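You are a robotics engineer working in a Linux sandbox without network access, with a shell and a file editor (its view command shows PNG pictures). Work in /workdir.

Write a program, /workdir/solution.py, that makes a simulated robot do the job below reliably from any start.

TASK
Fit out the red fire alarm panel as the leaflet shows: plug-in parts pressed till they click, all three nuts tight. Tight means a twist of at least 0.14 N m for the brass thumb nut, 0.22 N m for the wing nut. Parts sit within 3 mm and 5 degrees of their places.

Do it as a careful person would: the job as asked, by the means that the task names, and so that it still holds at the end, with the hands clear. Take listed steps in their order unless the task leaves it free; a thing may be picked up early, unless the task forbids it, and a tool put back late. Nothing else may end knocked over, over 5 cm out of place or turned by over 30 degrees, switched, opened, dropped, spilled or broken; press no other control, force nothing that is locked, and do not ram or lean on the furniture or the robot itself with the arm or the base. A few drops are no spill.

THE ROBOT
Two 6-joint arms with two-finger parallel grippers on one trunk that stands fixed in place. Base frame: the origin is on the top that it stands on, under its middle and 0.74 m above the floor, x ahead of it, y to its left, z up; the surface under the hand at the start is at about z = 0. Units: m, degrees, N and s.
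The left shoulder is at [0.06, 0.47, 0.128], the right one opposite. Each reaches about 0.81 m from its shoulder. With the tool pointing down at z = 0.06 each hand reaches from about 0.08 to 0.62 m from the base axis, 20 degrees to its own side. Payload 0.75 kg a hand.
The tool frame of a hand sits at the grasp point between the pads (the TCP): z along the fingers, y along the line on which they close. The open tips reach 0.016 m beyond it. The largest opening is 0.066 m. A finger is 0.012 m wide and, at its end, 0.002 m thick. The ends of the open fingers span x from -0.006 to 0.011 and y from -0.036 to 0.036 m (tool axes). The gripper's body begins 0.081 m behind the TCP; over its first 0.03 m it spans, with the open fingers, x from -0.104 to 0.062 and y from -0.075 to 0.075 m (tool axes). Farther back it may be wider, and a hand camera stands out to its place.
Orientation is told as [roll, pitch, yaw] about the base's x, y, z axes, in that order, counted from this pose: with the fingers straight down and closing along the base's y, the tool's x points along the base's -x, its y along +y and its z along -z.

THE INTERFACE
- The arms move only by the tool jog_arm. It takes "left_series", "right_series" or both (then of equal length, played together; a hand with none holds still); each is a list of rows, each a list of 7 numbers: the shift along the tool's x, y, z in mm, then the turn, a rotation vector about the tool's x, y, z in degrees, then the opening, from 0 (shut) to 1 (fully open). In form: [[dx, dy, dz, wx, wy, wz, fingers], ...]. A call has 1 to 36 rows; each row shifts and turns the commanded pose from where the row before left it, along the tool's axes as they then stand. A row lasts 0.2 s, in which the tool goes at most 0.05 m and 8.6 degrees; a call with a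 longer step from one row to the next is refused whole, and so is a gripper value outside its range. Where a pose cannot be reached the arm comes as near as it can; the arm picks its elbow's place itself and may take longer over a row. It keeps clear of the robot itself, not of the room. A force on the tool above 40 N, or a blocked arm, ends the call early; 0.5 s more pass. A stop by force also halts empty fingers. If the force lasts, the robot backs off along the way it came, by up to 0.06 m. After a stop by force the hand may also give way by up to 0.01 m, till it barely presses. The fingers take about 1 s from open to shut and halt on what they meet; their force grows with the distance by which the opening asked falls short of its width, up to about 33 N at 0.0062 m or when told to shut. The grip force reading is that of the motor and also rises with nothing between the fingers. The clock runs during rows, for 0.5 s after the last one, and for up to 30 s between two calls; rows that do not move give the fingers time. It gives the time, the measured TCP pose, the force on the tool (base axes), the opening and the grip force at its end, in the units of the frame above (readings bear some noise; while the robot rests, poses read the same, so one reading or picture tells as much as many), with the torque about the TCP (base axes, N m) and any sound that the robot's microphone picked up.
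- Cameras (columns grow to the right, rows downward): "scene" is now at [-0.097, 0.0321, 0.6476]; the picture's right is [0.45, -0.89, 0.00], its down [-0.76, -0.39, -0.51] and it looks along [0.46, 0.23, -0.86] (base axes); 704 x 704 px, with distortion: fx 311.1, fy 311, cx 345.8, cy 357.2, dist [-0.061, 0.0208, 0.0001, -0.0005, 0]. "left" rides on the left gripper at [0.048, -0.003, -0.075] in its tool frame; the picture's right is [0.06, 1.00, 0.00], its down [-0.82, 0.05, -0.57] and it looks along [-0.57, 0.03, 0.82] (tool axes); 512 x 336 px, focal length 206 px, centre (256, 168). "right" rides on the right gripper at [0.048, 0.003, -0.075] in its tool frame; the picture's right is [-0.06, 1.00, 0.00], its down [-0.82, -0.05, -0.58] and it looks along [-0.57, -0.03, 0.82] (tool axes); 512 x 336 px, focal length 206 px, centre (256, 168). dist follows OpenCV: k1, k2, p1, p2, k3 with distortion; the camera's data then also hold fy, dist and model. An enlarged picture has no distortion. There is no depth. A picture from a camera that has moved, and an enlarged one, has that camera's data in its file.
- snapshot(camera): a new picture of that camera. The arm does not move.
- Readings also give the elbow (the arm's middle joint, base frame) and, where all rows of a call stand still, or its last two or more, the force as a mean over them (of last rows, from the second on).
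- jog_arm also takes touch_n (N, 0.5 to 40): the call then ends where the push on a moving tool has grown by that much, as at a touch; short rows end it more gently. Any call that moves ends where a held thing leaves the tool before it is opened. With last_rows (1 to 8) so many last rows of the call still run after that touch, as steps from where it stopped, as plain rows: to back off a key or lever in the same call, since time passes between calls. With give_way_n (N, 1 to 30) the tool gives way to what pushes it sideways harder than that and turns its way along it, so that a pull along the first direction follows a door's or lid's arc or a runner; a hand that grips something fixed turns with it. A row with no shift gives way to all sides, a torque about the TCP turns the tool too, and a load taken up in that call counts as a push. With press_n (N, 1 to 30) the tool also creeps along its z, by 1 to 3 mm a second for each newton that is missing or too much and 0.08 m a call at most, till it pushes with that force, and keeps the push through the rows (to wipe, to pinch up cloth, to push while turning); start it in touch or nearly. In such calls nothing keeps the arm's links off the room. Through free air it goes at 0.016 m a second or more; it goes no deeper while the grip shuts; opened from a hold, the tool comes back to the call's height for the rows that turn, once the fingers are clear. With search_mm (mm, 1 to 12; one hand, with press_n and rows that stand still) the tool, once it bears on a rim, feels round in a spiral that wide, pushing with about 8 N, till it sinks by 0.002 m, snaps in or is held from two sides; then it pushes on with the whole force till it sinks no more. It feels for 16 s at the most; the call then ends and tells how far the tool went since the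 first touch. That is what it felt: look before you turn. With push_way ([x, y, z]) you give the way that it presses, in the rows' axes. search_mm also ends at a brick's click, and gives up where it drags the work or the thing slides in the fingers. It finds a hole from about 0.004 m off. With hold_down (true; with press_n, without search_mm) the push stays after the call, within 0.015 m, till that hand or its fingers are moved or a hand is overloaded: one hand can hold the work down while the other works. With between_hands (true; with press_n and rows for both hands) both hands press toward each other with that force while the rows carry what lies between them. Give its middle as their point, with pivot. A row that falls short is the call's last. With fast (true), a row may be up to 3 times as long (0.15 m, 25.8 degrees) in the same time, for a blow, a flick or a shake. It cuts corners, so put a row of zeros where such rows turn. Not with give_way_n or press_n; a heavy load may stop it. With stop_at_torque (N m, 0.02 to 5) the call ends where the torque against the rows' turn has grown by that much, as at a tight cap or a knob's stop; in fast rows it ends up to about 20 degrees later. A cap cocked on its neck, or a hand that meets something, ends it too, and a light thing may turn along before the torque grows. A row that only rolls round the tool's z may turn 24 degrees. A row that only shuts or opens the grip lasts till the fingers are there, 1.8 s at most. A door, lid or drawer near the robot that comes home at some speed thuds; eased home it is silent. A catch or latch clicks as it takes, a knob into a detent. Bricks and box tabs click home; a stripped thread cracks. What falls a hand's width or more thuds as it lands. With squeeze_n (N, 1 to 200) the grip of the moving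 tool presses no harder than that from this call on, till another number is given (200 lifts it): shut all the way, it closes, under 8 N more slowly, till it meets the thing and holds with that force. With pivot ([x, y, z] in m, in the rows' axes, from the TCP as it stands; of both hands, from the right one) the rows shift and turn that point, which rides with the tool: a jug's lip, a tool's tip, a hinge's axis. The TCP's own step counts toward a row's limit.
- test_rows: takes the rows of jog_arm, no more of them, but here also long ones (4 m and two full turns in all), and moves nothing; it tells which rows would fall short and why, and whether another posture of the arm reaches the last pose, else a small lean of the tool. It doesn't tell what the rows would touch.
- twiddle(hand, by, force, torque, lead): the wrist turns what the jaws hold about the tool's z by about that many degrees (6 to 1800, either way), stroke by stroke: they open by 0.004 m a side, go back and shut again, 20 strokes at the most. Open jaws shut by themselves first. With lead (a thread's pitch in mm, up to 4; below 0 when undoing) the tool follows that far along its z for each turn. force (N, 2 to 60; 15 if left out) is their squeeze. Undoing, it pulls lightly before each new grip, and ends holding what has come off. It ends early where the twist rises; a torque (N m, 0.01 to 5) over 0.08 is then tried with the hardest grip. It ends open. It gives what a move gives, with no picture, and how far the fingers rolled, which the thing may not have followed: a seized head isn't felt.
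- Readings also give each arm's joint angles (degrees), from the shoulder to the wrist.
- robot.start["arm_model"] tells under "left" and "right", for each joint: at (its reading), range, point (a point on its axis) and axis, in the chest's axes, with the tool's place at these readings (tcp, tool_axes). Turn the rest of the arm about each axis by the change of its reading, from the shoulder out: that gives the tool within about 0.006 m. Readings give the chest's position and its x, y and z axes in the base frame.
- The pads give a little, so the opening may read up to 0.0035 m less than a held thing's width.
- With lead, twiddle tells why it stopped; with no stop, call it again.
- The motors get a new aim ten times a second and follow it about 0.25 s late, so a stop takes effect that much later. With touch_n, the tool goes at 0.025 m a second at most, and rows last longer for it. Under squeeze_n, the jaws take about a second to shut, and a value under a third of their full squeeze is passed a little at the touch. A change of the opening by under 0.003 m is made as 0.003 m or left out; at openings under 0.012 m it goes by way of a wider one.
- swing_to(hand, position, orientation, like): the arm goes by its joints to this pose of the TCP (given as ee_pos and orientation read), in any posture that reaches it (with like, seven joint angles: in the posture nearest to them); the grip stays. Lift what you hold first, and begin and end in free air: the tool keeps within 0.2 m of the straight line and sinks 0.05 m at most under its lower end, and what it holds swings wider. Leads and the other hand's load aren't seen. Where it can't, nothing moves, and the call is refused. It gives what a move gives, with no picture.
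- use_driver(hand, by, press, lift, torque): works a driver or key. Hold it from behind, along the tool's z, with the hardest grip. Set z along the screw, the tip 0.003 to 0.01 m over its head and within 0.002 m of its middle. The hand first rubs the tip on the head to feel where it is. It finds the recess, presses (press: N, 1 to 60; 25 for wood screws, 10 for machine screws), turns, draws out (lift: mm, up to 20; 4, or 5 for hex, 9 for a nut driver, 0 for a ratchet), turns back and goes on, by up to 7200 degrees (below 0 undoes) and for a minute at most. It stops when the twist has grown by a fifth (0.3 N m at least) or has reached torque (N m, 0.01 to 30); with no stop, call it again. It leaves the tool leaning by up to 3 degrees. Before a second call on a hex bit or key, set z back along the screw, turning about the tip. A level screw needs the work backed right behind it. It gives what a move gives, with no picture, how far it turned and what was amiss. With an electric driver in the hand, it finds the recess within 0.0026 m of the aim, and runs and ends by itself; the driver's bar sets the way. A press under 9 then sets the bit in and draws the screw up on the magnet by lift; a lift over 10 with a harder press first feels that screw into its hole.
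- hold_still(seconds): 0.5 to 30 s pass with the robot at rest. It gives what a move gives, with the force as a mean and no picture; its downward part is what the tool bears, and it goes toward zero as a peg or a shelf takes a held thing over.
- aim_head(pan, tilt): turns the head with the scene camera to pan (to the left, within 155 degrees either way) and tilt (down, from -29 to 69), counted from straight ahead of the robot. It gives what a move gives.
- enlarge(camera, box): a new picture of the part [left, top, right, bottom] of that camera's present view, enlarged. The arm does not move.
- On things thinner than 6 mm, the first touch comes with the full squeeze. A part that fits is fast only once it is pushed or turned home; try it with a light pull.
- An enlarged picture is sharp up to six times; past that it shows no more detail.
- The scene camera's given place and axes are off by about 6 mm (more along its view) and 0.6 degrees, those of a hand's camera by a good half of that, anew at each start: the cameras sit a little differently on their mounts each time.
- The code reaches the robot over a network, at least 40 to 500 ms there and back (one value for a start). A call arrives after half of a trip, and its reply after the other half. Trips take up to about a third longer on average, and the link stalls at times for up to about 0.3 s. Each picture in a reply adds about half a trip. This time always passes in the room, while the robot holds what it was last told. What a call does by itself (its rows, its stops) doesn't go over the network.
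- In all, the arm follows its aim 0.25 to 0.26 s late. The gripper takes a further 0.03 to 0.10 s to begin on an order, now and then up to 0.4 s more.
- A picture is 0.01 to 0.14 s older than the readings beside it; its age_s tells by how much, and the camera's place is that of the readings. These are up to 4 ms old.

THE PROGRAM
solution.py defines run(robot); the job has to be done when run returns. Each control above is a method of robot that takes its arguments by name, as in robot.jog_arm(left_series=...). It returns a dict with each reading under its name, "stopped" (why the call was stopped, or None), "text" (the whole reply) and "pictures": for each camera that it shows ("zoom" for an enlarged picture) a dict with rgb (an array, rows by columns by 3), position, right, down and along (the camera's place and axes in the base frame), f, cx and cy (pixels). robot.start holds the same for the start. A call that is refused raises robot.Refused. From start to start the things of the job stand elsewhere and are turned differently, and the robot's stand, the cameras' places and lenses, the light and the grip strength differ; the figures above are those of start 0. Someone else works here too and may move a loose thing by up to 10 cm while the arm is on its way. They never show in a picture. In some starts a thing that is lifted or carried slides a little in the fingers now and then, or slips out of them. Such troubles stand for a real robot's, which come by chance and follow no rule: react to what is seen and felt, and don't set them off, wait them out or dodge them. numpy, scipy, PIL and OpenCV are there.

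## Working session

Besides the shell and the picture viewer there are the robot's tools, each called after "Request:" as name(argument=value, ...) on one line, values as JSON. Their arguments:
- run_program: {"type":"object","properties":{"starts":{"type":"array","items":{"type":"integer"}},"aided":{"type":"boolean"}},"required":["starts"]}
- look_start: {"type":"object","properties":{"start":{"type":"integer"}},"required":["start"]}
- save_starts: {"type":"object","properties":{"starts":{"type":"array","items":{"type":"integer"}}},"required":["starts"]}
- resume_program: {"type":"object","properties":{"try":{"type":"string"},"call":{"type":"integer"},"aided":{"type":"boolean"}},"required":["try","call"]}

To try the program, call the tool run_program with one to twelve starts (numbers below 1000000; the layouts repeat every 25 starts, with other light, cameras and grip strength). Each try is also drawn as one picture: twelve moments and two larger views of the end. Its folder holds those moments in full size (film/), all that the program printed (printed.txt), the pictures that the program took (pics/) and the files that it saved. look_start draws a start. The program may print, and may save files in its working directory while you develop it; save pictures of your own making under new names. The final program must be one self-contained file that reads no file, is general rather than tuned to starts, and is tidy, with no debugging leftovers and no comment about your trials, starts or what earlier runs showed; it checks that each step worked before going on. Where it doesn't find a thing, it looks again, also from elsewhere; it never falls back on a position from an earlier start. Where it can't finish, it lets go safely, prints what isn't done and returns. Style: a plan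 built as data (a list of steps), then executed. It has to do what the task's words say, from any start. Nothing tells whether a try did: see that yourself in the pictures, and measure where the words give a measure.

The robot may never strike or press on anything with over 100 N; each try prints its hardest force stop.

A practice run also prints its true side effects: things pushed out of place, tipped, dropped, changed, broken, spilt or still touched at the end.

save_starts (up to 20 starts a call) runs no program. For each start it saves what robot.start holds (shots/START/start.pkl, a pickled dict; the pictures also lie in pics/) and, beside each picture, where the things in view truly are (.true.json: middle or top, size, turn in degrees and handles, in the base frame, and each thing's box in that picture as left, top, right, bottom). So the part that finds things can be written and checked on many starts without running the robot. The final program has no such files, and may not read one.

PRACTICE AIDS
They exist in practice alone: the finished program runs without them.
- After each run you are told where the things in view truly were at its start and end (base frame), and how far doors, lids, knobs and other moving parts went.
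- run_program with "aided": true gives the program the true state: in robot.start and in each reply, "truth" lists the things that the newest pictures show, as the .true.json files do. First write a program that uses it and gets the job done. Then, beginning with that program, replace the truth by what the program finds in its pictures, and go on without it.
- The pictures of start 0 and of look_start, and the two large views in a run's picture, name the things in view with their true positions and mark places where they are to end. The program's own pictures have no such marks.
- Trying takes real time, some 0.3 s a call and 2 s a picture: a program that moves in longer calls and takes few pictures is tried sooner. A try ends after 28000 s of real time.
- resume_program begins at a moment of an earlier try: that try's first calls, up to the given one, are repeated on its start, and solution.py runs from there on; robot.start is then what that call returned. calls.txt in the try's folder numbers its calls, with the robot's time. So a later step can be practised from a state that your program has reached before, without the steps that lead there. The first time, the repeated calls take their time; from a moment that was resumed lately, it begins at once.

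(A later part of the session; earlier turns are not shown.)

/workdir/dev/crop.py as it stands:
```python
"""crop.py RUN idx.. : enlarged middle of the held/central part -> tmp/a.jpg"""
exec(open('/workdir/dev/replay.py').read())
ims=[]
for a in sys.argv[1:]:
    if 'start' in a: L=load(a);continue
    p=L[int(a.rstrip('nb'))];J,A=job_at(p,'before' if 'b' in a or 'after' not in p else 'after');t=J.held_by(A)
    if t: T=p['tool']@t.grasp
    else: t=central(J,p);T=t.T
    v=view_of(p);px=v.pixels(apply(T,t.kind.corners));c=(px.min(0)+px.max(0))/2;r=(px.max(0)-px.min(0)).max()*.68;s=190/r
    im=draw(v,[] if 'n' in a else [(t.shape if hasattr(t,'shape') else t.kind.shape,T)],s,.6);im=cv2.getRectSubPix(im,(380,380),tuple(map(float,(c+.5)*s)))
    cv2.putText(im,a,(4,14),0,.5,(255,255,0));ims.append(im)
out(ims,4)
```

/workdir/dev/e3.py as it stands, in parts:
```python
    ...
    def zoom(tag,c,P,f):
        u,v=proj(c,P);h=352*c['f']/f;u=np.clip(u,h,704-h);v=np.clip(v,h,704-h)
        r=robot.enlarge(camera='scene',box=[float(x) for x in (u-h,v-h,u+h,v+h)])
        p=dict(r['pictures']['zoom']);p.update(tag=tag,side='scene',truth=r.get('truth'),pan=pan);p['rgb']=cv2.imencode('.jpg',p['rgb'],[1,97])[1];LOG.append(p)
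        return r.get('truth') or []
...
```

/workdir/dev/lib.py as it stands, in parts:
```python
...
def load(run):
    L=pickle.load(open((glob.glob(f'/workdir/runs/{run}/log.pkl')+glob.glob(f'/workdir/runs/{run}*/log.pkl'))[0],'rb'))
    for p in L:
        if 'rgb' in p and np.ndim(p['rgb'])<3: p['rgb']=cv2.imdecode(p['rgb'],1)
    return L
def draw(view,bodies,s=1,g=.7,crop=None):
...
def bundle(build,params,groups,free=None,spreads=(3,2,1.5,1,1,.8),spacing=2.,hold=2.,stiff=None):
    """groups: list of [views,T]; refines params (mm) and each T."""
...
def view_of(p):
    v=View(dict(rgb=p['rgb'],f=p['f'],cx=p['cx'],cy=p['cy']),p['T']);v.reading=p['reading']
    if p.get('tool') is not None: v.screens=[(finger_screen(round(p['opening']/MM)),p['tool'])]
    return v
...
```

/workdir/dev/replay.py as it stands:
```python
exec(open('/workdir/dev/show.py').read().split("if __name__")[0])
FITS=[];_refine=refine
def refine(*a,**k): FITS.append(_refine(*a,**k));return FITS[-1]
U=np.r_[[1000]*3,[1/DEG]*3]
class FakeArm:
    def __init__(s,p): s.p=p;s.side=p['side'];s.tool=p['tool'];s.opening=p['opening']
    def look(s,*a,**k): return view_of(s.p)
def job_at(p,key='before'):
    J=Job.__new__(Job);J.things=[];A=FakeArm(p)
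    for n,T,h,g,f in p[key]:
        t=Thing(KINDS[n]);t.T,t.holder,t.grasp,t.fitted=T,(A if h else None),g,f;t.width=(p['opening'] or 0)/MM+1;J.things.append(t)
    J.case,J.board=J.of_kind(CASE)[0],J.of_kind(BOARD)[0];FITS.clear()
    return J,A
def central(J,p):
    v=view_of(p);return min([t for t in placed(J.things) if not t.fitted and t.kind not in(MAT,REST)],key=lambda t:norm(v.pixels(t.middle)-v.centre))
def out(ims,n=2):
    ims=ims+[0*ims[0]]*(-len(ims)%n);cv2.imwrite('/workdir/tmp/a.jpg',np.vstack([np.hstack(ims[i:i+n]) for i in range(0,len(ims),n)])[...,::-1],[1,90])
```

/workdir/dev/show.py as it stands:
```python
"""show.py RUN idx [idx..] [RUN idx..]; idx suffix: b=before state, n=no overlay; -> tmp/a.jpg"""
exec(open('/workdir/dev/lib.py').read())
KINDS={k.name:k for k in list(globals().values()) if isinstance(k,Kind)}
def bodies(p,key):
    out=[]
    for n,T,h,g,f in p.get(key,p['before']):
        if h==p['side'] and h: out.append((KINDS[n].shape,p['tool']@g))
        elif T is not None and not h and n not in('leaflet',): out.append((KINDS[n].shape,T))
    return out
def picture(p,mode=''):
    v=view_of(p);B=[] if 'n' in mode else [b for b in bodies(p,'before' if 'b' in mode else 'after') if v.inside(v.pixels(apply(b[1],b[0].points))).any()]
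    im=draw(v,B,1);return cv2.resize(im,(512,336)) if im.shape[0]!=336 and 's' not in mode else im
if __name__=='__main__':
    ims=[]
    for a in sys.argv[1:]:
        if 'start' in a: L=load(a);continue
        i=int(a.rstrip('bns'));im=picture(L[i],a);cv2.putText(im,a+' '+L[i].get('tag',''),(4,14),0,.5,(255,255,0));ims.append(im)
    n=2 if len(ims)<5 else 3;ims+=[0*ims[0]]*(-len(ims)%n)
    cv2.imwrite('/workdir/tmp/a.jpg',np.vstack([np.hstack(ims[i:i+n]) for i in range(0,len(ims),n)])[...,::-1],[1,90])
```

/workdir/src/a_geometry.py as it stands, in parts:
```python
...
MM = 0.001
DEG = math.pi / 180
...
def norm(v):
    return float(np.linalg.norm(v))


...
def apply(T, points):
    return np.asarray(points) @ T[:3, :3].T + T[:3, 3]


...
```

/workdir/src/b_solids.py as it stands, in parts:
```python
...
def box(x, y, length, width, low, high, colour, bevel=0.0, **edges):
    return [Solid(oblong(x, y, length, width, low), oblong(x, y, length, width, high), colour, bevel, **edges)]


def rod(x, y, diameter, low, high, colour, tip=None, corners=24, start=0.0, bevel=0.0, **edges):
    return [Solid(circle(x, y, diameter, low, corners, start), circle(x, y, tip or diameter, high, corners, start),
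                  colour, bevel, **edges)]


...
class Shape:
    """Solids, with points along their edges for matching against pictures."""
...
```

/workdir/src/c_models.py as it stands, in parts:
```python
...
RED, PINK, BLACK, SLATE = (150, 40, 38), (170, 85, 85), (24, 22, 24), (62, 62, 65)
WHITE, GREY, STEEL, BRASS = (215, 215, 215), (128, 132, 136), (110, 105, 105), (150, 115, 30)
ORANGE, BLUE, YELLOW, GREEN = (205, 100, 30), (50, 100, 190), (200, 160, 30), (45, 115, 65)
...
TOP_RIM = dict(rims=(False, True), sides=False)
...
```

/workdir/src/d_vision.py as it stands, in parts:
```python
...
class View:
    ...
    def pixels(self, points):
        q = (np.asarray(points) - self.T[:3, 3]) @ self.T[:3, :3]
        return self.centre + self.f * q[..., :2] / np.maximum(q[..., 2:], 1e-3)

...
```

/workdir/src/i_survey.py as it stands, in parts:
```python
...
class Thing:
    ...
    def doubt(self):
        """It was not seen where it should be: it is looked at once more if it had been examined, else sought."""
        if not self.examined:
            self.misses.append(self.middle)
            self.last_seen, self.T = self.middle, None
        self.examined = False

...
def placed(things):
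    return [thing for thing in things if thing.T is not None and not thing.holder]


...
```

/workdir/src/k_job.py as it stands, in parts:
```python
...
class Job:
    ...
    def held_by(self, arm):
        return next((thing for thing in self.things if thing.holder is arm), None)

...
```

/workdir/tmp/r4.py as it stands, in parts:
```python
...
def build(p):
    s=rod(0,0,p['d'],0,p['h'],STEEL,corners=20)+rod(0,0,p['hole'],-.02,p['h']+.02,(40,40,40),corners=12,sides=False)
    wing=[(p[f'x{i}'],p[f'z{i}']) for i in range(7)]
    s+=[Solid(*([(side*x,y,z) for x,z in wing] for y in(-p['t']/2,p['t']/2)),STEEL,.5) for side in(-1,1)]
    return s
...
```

View /workdir/tmp/a.jpg

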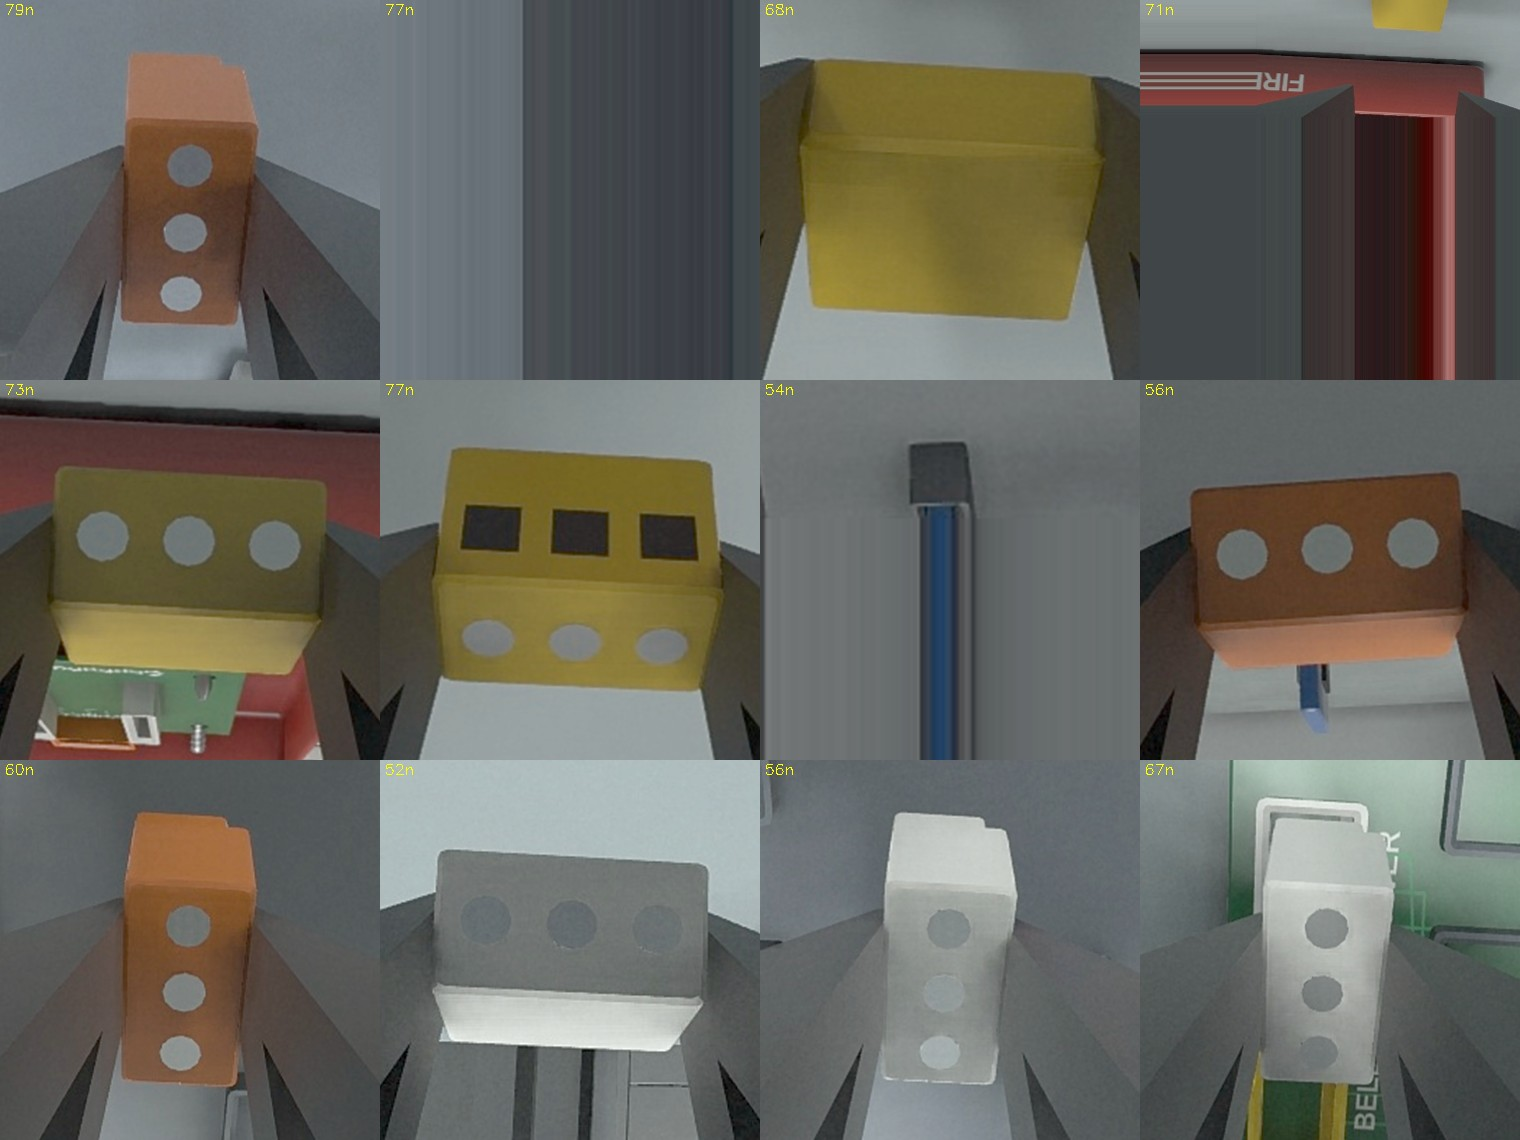

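```bash
cd /workdir && python3 dev/crop.py 016_start2 49 52 56 60 016_start8 64 67 70 71 016_start3 52 56 016_start4 42 44
```

```text
(no output)
```

View /workdir/tmp/a.jpg

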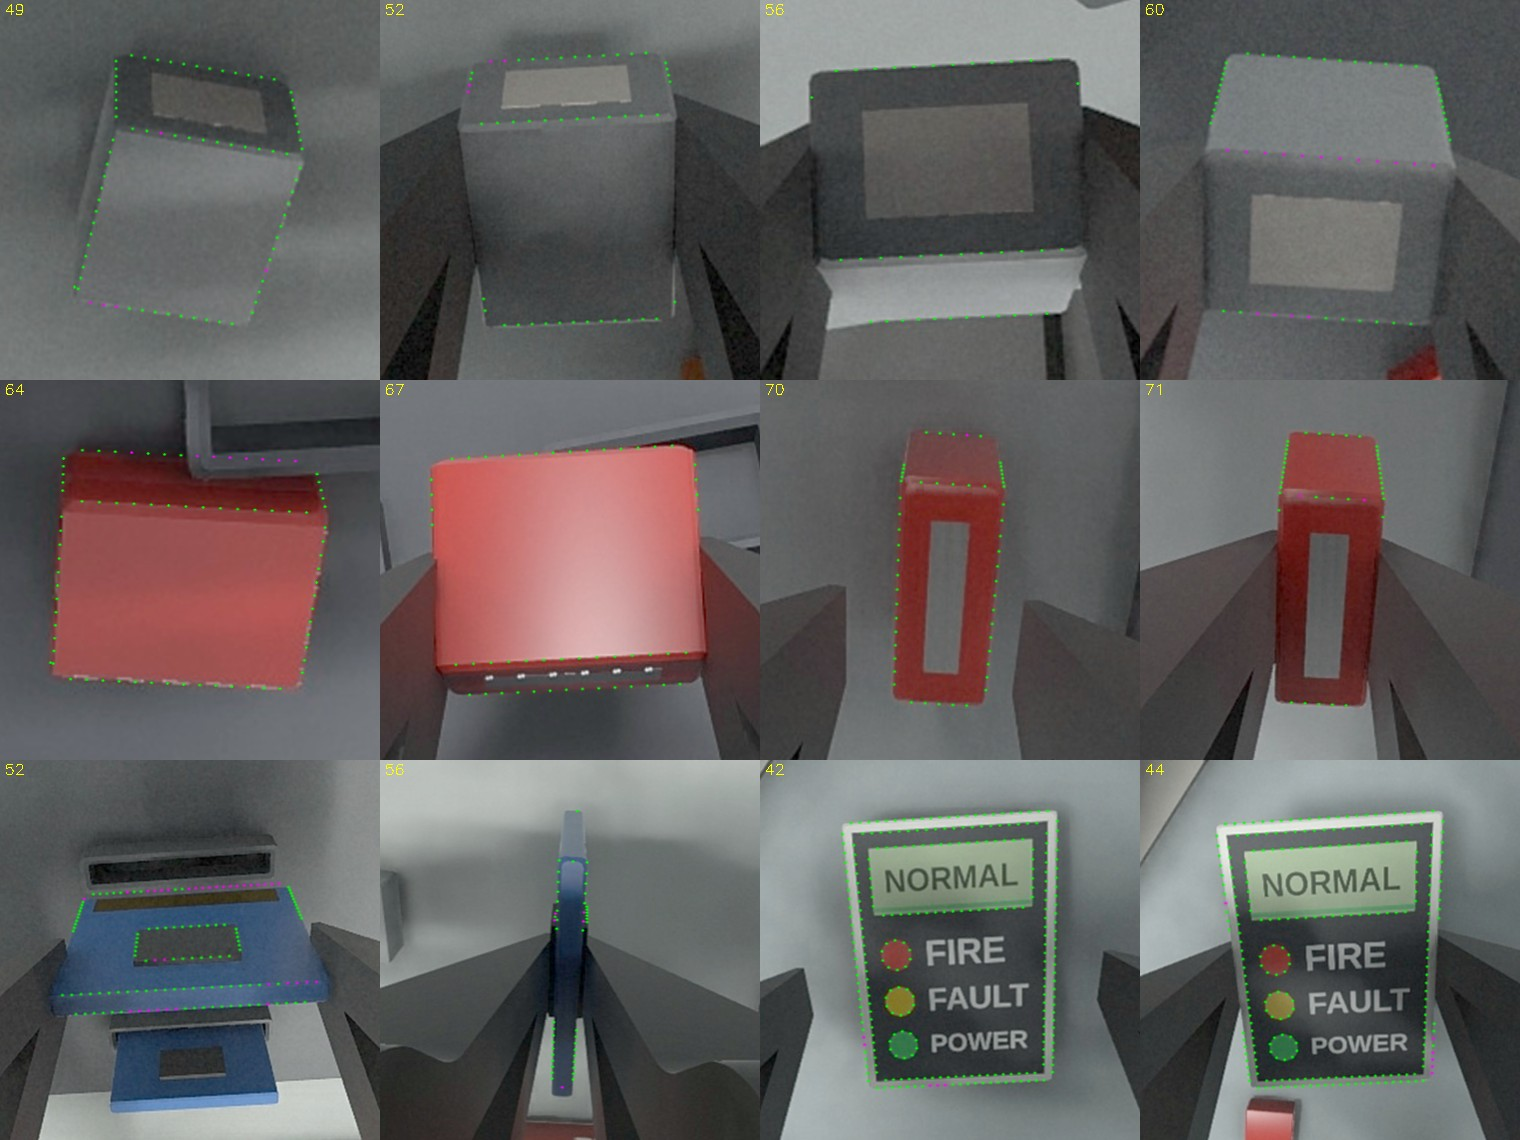

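```bash
cd /workdir && cat > dev/t_marks.py <<'E'
exec(open('/workdir/dev/replay.py').read())
def groups(runs,word,build,params,least=.55):
    G=[];shape=Shape(build(params),1.)
    for r in runs:
        for i,p in enumerate(load(r)):
            tag=p.get('tag','')
            if i<40 or word not in tag or 'after' not in p: continue
            v=view_of(p);c=[]
            for key in('before','after'):
                J,A=job_at(p,key);t=J.held_by(A)
                if t: T=p['tool']@t.grasp
                else:
                    t=min([t for t in placed(J.things) if word in t.kind.name],key=lambda t:norm(v.pixels(t.middle)-v.centre));T=t.T
                if hasattr(t.kind,'tint') and 'plug' in word: shape=Shape(build({**params},t.kind.name),1.)
                c.append(refine([v],shape,T,doubt(2*MM,2*DEG),spreads=(6,3,1.5,1)))
            f=max(c,key=lambda f:f.score);v.key=t.kind.name if 'plug' in word else None;v.name=f'{r[-1]}#{i}'
            if f.score>least: G.append([[v],f.T])
    return G
def show(G,build,params,n=12):
    ims=[]
    for (v,),T in G[::max(1,len(G)//n)][:n]:
        sh=Shape(build(params,v.key) if v.key else build(params),1.);px=v.pixels(apply(T,sh.points));c=(px.min(0)+px.max(0))/2;s=150/((px.max(0)-px.min(0)).max()*.62)
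        im=cv2.getRectSubPix(draw(v,[(sh,T)],s,.6),(300,300),tuple(map(float,(c+.5)*s)));cv2.putText(im,v.name,(4,14),0,.5,(255,255,0));ims.append(im)
    return ims
COL=dict(orange=ORANGE,blue=BLUE,yellow=YELLOW,white=WHITE)
def plug(p,name='orange'):
    c=COL[name.split()[0]];L,W,H,nw,nh=p['L'],p['W'],p['H'],p['nw'],p['nh']
    s=box(0,0,L,W,nh,H,c,p['b'])+box(0,nw/2,L,W-nw,0,nh+1,c,p['b2'],rims=(True,False))
    for i in(-1,0,1): s+=rod(i*p['sp'],p['sy'],p['sd'],H-1,H+.05,(150,150,150),corners=12,**TOP_RIM)+box(i*p['hp'],-W/2+.45,p['hw'],1,p['h0'],p['h1'],(45,40,42))
    return s
if __name__=='__main__':
    P=dict(L=24.,W=13.,H=21.,nw=3.,nh=3.,b=.8,b2=.5,sp=7.5,sy=0.,sd=4.5,hp=7.5,hw=5.,h0=10.,h1=15.)
    G=groups(['016_start0','016_start1','016_start7','016_start9','016_start5'],'plug',plug,P,.5);print(len(G))
    bundle(plug,P,G,[k for k in P if k not in('L','b','b2')],spacing=1.,stiff=doubt(2*MM,2*DEG))
    out(show(G,plug,P,15),5)
E
python3 dev/t_marks.py
```

```text
73
W=12.95 H=20.80 nw=2.45 nh=3.04(0.09) sp=7.49 sy=0.08 sd=4.58 hp=7.55 hw=4.83 h0=11.47(0.08) h1=17.20(0.08)
```

View /workdir/tmp/a.jpg

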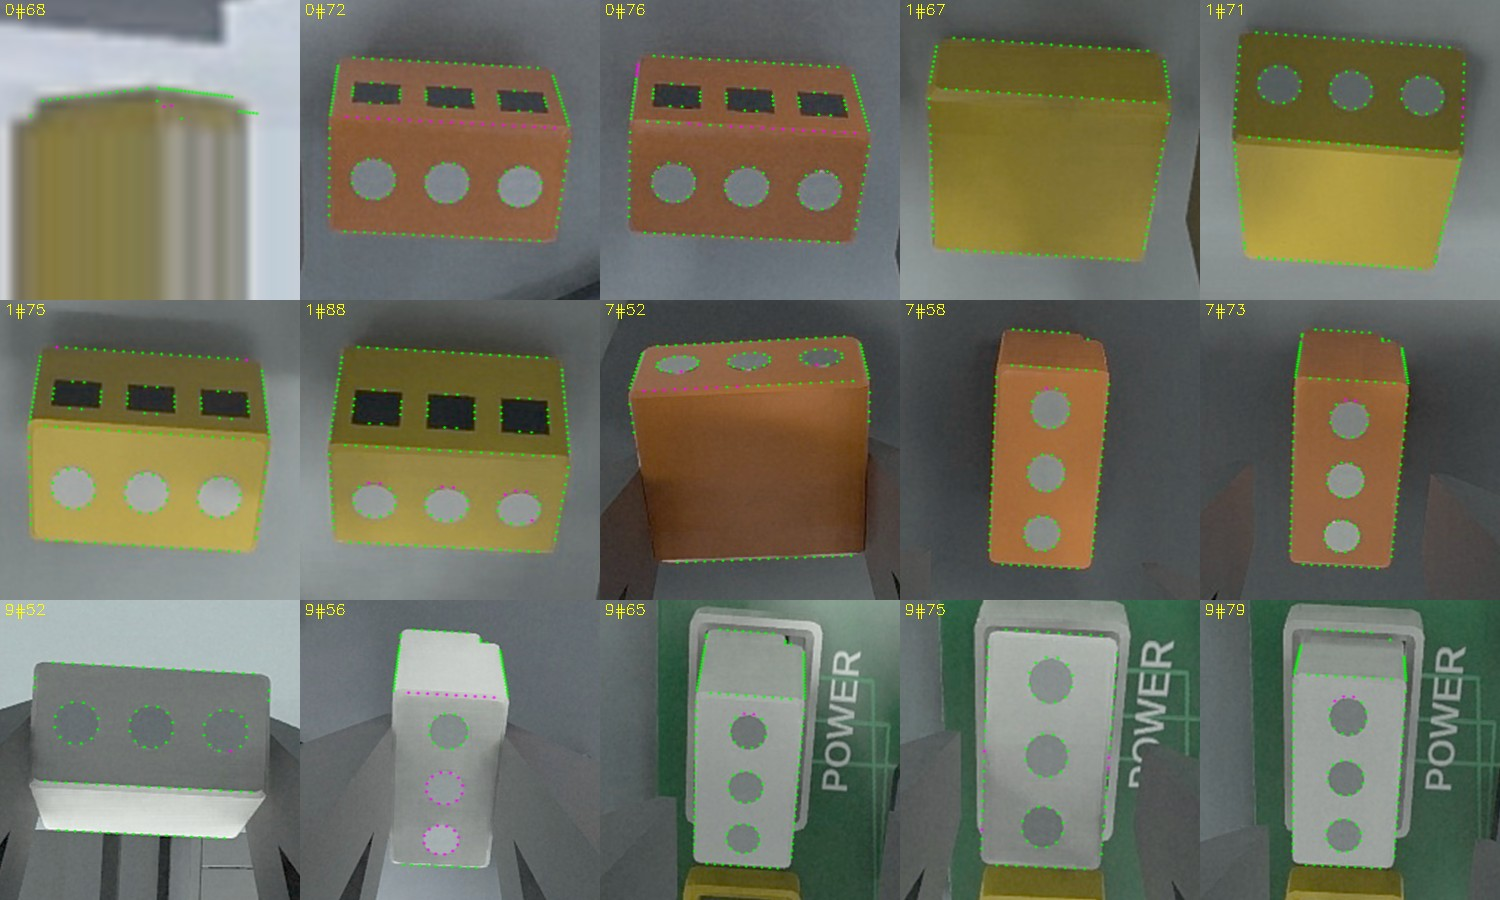

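```bash
cd /workdir && cat > tmp/t1.py <<'E'
exec(open('/workdir/dev/t_marks.py').read().split("if __name__")[0])
ims=[]
def relay(p): return box(0,0,p['L'],p['W'],0,p['H'],GREY,.8)+box(0,0,p['l'],p['w'],p['H']-1,p['H']+.05,(200,195,180),**TOP_RIM)
P=dict(L=15.,W=20.,H=24.,l=8.,w=12.);G=groups(['016_start2'],'relay',relay,P,.5);print(len(G));bundle(relay,P,G,['L','H','l','w'],spacing=1.,stiff=doubt(2*MM,2*DEG));ims+=show(G,relay,P,5)
def fuse(p): return box(0,0,p['L'],p['W'],0,p['H'],(190,45,40),.8)+box(0,0,p['l'],p['w'],p['H']-1,p['H']+.05,(170,170,170),**TOP_RIM)
P=dict(L=24.,W=10.,H=20.,l=17.,w=4.);G=groups(['016_start8'],'fuse',fuse,P,.5);print(len(G));bundle(fuse,P,G,['W','H','l','w'],spacing=1.,stiff=doubt(2*MM,2*DEG));ims+=show(G,fuse,P,5)
def card(p): return box(0,0,p['T'],44,0,p['H'],(35,70,135),.7)+box(0,0,p['ct'],p['cw'],p['c0'],p['c1'],BLACK)+box(0,0,p['T']+.1,p['gw'],p['g0'],p['g1'],(150,120,40))
P=dict(T=4.2,H=40.,ct=5.8,cw=18.,c0=20.,c1=32.,gw=38.,g0=1.,g1=7.);G=groups(['016_start3'],'card',card,P,.45);print(len(G));bundle(card,P,G,spacing=1.,stiff=doubt(2*MM,2*DEG));ims+=show(G,card,P,5)
out(ims,5)
E
python3 tmp/t1.py
```

```text
11
L=15.32 H=23.89(0.09) l=8.14 w=12.19
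7
W=9.97 H=19.92 l=16.37(0.12) w=3.81
7
T=4.38 H=39.49(0.49) ct=5.95(0.12) cw=18.06(0.10) c0=19.07(0.35) c1=33.41(0.50) gw=38.07(0.22) g0=0.69(0.14) g1=7.64(0.18)
```

View /workdir/tmp/a.jpg

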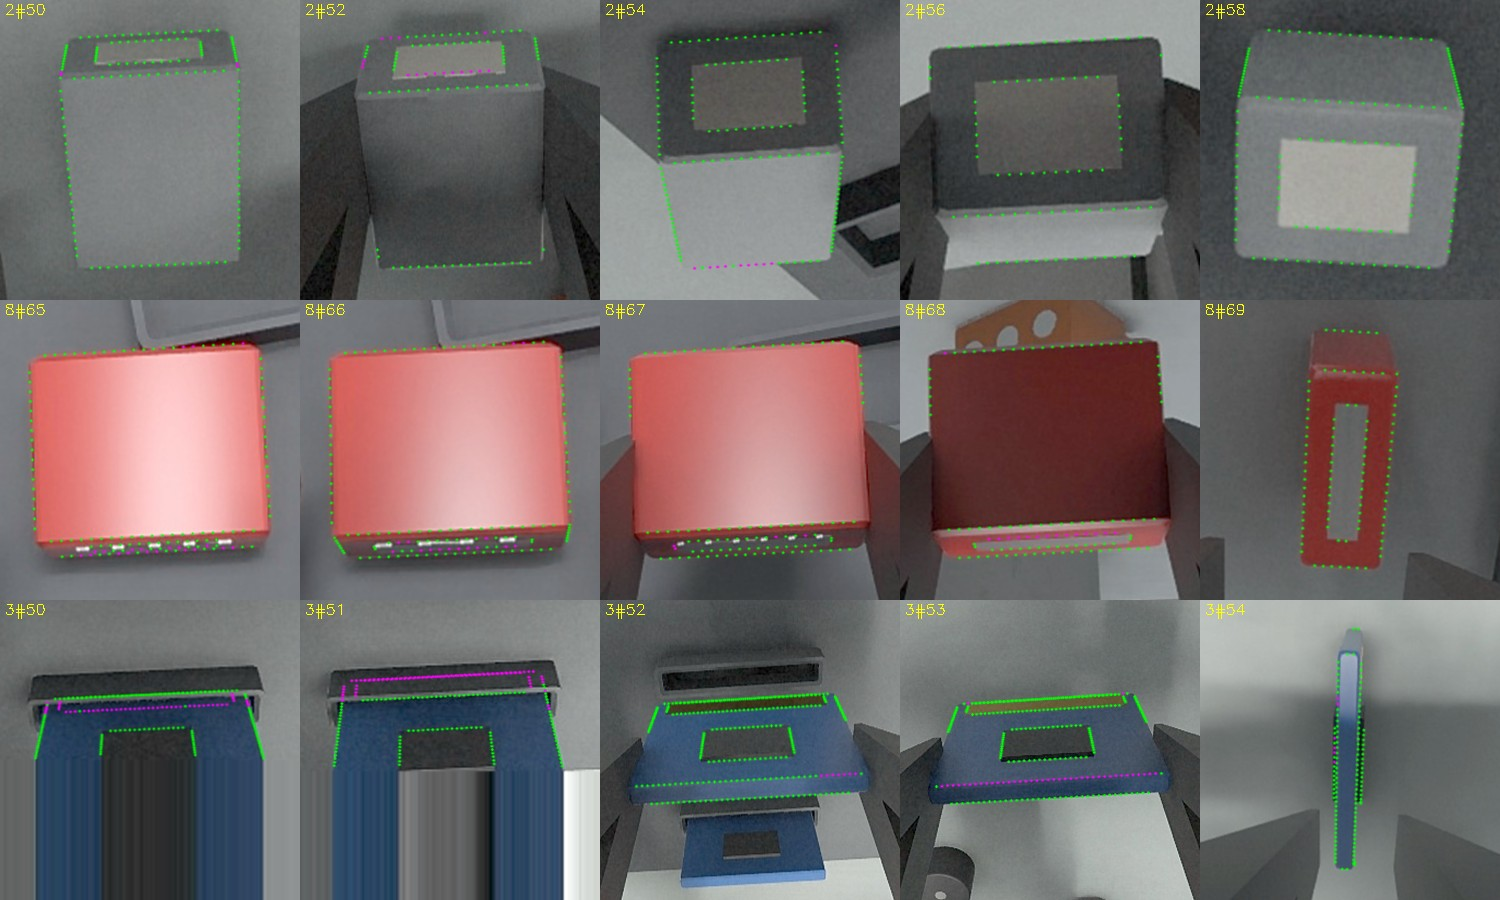

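```bash
cd /workdir && ls tmp/*leaf* tmp/*Leaf* 2>/dev/null; ls runs | head -30; ls runs/00[1-4]*/pics | head -60
```

```text
002_start0
003_start4
004_start4
005_start4
006_start5
006_start6
007_start0
007_start1
007_start10
007_start11
007_start2
007_start3
007_start4
007_start5
007_start6
007_start7
007_start8
007_start9
008_start6
009_start2
010_start0
010_start6
011_start1
011_start3
012_start1
012_start3
013_start1
013_start6
014_start0
014_start4
runs/002_start0/pics:
000_left.json
000_left.png
000_right.json
000_right.png
000_scene.json
000_scene.png
001_zoom.json
001_zoom.png
002_zoom.json
002_zoom.png
003_zoom.json
003_zoom.png
004_zoom.json
004_zoom.png
005_zoom.json
005_zoom.png
006_zoom.json
006_zoom.png
007_zoom.json
007_zoom.png
008_zoom.json
008_zoom.png

runs/003_start4/pics:
000_left.json
000_left.png
000_right.json
000_right.png
000_scene.json
000_scene.png
001_zoom.json
001_zoom.png
002_zoom.json
002_zoom.png
003_zoom.json
003_zoom.png
004_zoom.json
004_zoom.png
005_zoom.json
005_zoom.png
006_zoom.json
006_zoom.png
007_zoom.json
007_zoom.png
008_zoom.json
008_zoom.png
009_zoom.json
009_zoom.png
010_zoom.json
010_zoom.png
011_zoom.json
011_zoom.png
012_zoom.json
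012_zoom.png
013_zoom.json
013_zoom.png

runs/004_start4/pics:
000_left.json
```

```bash
cd /workdir && python3 - <<'E'
import cv2,glob,numpy as np
fs=sorted(glob.glob('runs/002_start0/pics/*zoom.png'))+sorted(glob.glob('runs/003_start4/pics/*zoom.png'))
ims=[]
for f in fs:
    im=cv2.resize(cv2.imread(f),(200,200));cv2.putText(im,f[5:8]+'/'+f.split('/')[-1][:3],(2,12),0,.45,(0,255,255));ims.append(im)
ims+=[0*ims[0]]*(-len(ims)%7)
cv2.imwrite('tmp/a.jpg',np.vstack([np.hstack(ims[i:i+7]) for i in range(0,len(ims),7)]))
E
```

```text
(no output)
```

View /workdir/tmp/a.jpg

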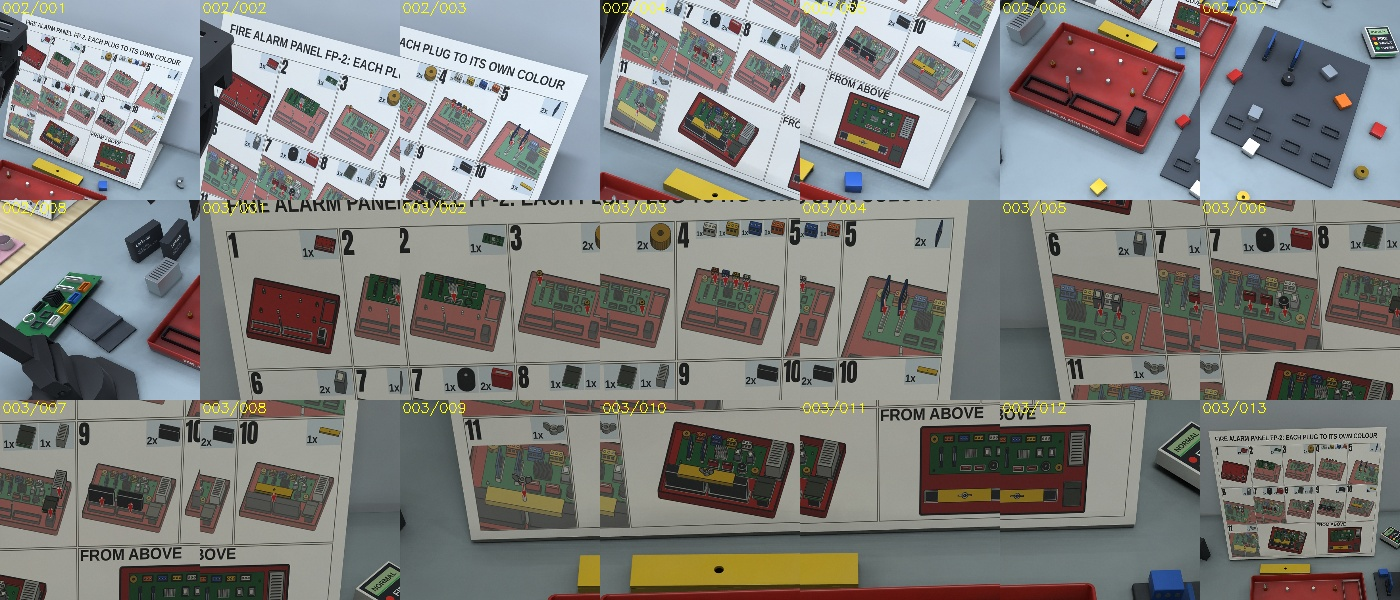

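```bash
cd /workdir && grep -h "\['" runs/016_start*/trace.txt | grep -v "survey\|reach" | grep -o "\['[a-z ]*'\]" | sort | uniq -c;  sed -n '/STEP 15/,$p' runs/016_start6/trace.txt | cut -c1-150 | sed -n '/insert/,$p' | head -32; sed -n '/STEP 14/,/STEP 15/p' runs/016_start6/trace.txt | cut -c1-150 | head
```

```text
      8 ['pop']
     12 ['snap']
 * insert
   182s r n=16 d=[ 257.7 -120.2    9.5] err=[ 0.1 -1.2 -2.2 -0.2  0.   0.3] F=[1.8 2.1 3.4]   
   182s r n=1 d=[-0.1  0.9  0.6] err=[ 0.  -0.3 -1.6 -0.2  0.2  0.3] F=[-11.3 -11.9  -4.6]   
   184s r n=2 d=[-0.6  1.2 -7.2] err=[-0.6  0.8 -0.8 -0.3  0.1  0.4] F=[2.  1.5 3.7]   
  held #51 [0.79] 250 [ 0.5 -0.2 -0.4  0.   0.3 -0. ] o=37.4
  panel #51 0.63 297 [ 0.8  0.4  0.5 -0.   0.1  0. ]
   185s r n=3 d=[  0.9  -0.5 -14.6] err=[-0.4  0.1 -0.5 -0.1 -0.2 -0.2] F=[2.  1.6 3. ]   
  held #52 [0.79] 250 [ 0.1  0.1 -0.1  0.   0.  -0.1] o=37.4
  panel #52 0.65 597 [-0.  -0.1  0.1  0.   0.1  0. ]
   186s r n=1 d=[ 0.4  0.2 -2.1] err=[-0.1  0.3  0.4  0.3  0.2 -0.2] F=[1.1 3.5 3.6]   
   187s r n=1 d=[-0.1 -0.7 -3.2] err=[-0.2 -0.4 -0.7 -0.   0.2  0. ] F=[0.3 1.  2.5]   
   188s r n=1 d=[-0.2  0.  -2.5] err=[-0.4 -0.4 -2.5 -0.4  0.2  0. ] F=[-2.2 -2.8  2.3]   
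   189s r n=1 d=[ 0.4  0.3 -0.2] err=[ 0.  -0.2  0.7 -0.1  0.1  0. ] F=[2.6 1.3 1.7]   
   190s r n=1 d=[-0.4 -0.4 -5.8] err=[-0.4 -0.4 -3.3 -0.3  0.1 -0.1] F=[1.7 0.3 3.3] push=2  
   191s r n=1 d=[ 0.2  0.4 -2.4] err=[0.2 0.4 0.1 0.  0.  0. ] F=[ 3.3  3.  10.3] push=2  
   192s r n=1 d=[0.2 0.2 0. ] err=[ 0.2  0.2  2.5  0.1 -0.1  0.1] F=[ 4.2  3.1 14.2] push=2  
  entered h 0.4 tilt 1
   194s r n=2 d=[ 0.1 -0.2 -0.4] err=[ 0.1 -0.2  0.6  0.  -0.  -0.1] F=[ 0.6 -1.3 21.7] push=10  
   195s r n=2 d=[-0.  -0.2 -0.9] err=[-0.  -0.2  0.1  0.  -0.1  0. ] F=[ 1.  -0.3 29.5] push=16  
   196s r n=2 d=[-0.7 -0.3 -7.1] err=[-0.7 -0.3 -6.1 -0.3  0.3  0. ] F=[ 5.3  3.9 32.5] push=22  
   !! stopped in row 4 (right hand): the force on the tool passed its limit at 40 N (the readings are from after the stop); the commanded pose is now 
   198s r n=2 d=[-0.9 -0.1 -8. ] err=[-0.9 -0.1 -7.  -0.3  0.5  0. ] F=[ 4.9  3.7 41.4] push=28 stopped in row 4 (right hand): the force on the tool p
TROUBLE the right arm was stopped: stopped in row 4 (right hand): the force on the tool passed its limit at 40 N (the readings are from after the stop
 * recover
   199s r n=1 d=[13.9 13.3 66.5] err=[13.9 13.3 66.5  6.2 -6.3  0.1] F=[-0.1  0.9 -8.7]   
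   201s r n=5 d=[  2.8   1.7 108.1] err=[ 2.8  1.7 78.1  7.  -6.9 -0.3] F=[ 0.9  1.2 -9. ]   
 route power supply r cost 0.6 w=38 cpu 22
 * insert
   207s r n=24 d=[  -6.6  -15.  -119.6] err=[-0.5 -0.5 -0.6 -0.1  0.1 -0.2] F=[-1.4 -0.9  1. ]   
   209s r n=2 d=[ 0.1  0.7 -6.2] err=[-0.5  0.3  1.1  0.1  0.1 -0.1] F=[2.1 3.1 3.7]   
  held #53 [0.22, 0.26, 0.26, 0.27, 0.31] 251 [-11.2  -3.9  -1.4   0.6 -20.5  -0.2] o=37.5
  panel #53 0.79 63 [-1.2 -0.1  0.1  0.  -0.   0. ]
STEP 14 display
 route display l cost inf w=48 cpu 19
 * examine
   118s r n=13 d=[ 315.   194.5 -220.2] err=[-1.1 -1.   1.6  0.1 -0.1  0.1] F=[-15.9  -5.   -1. ]   
  sight #41 [0.81, 0.81, 0.81, 0.78] [-1.1 -0.1  0.3  0.   0.1 -0. ] at [ 611.8 -287.5   11.6] low 0.4
 route display l cost inf w=48 cpu 19
TROUBLE no way to handle the display
 * recover
   120s r n=1 d=[0.5 0.1 1.8] err=[ 0.5  0.1  1.8 -0.   0.  -0. ] F=[-14.4  -3.   -4.1]   
   122s r n=5 d=[ 0.2 -0.2 26.4] err=[ 0.2 -0.2 -3.6 -0.2  0.2 -0.1] F=[-0.5 -0.5 -7.7]   
```

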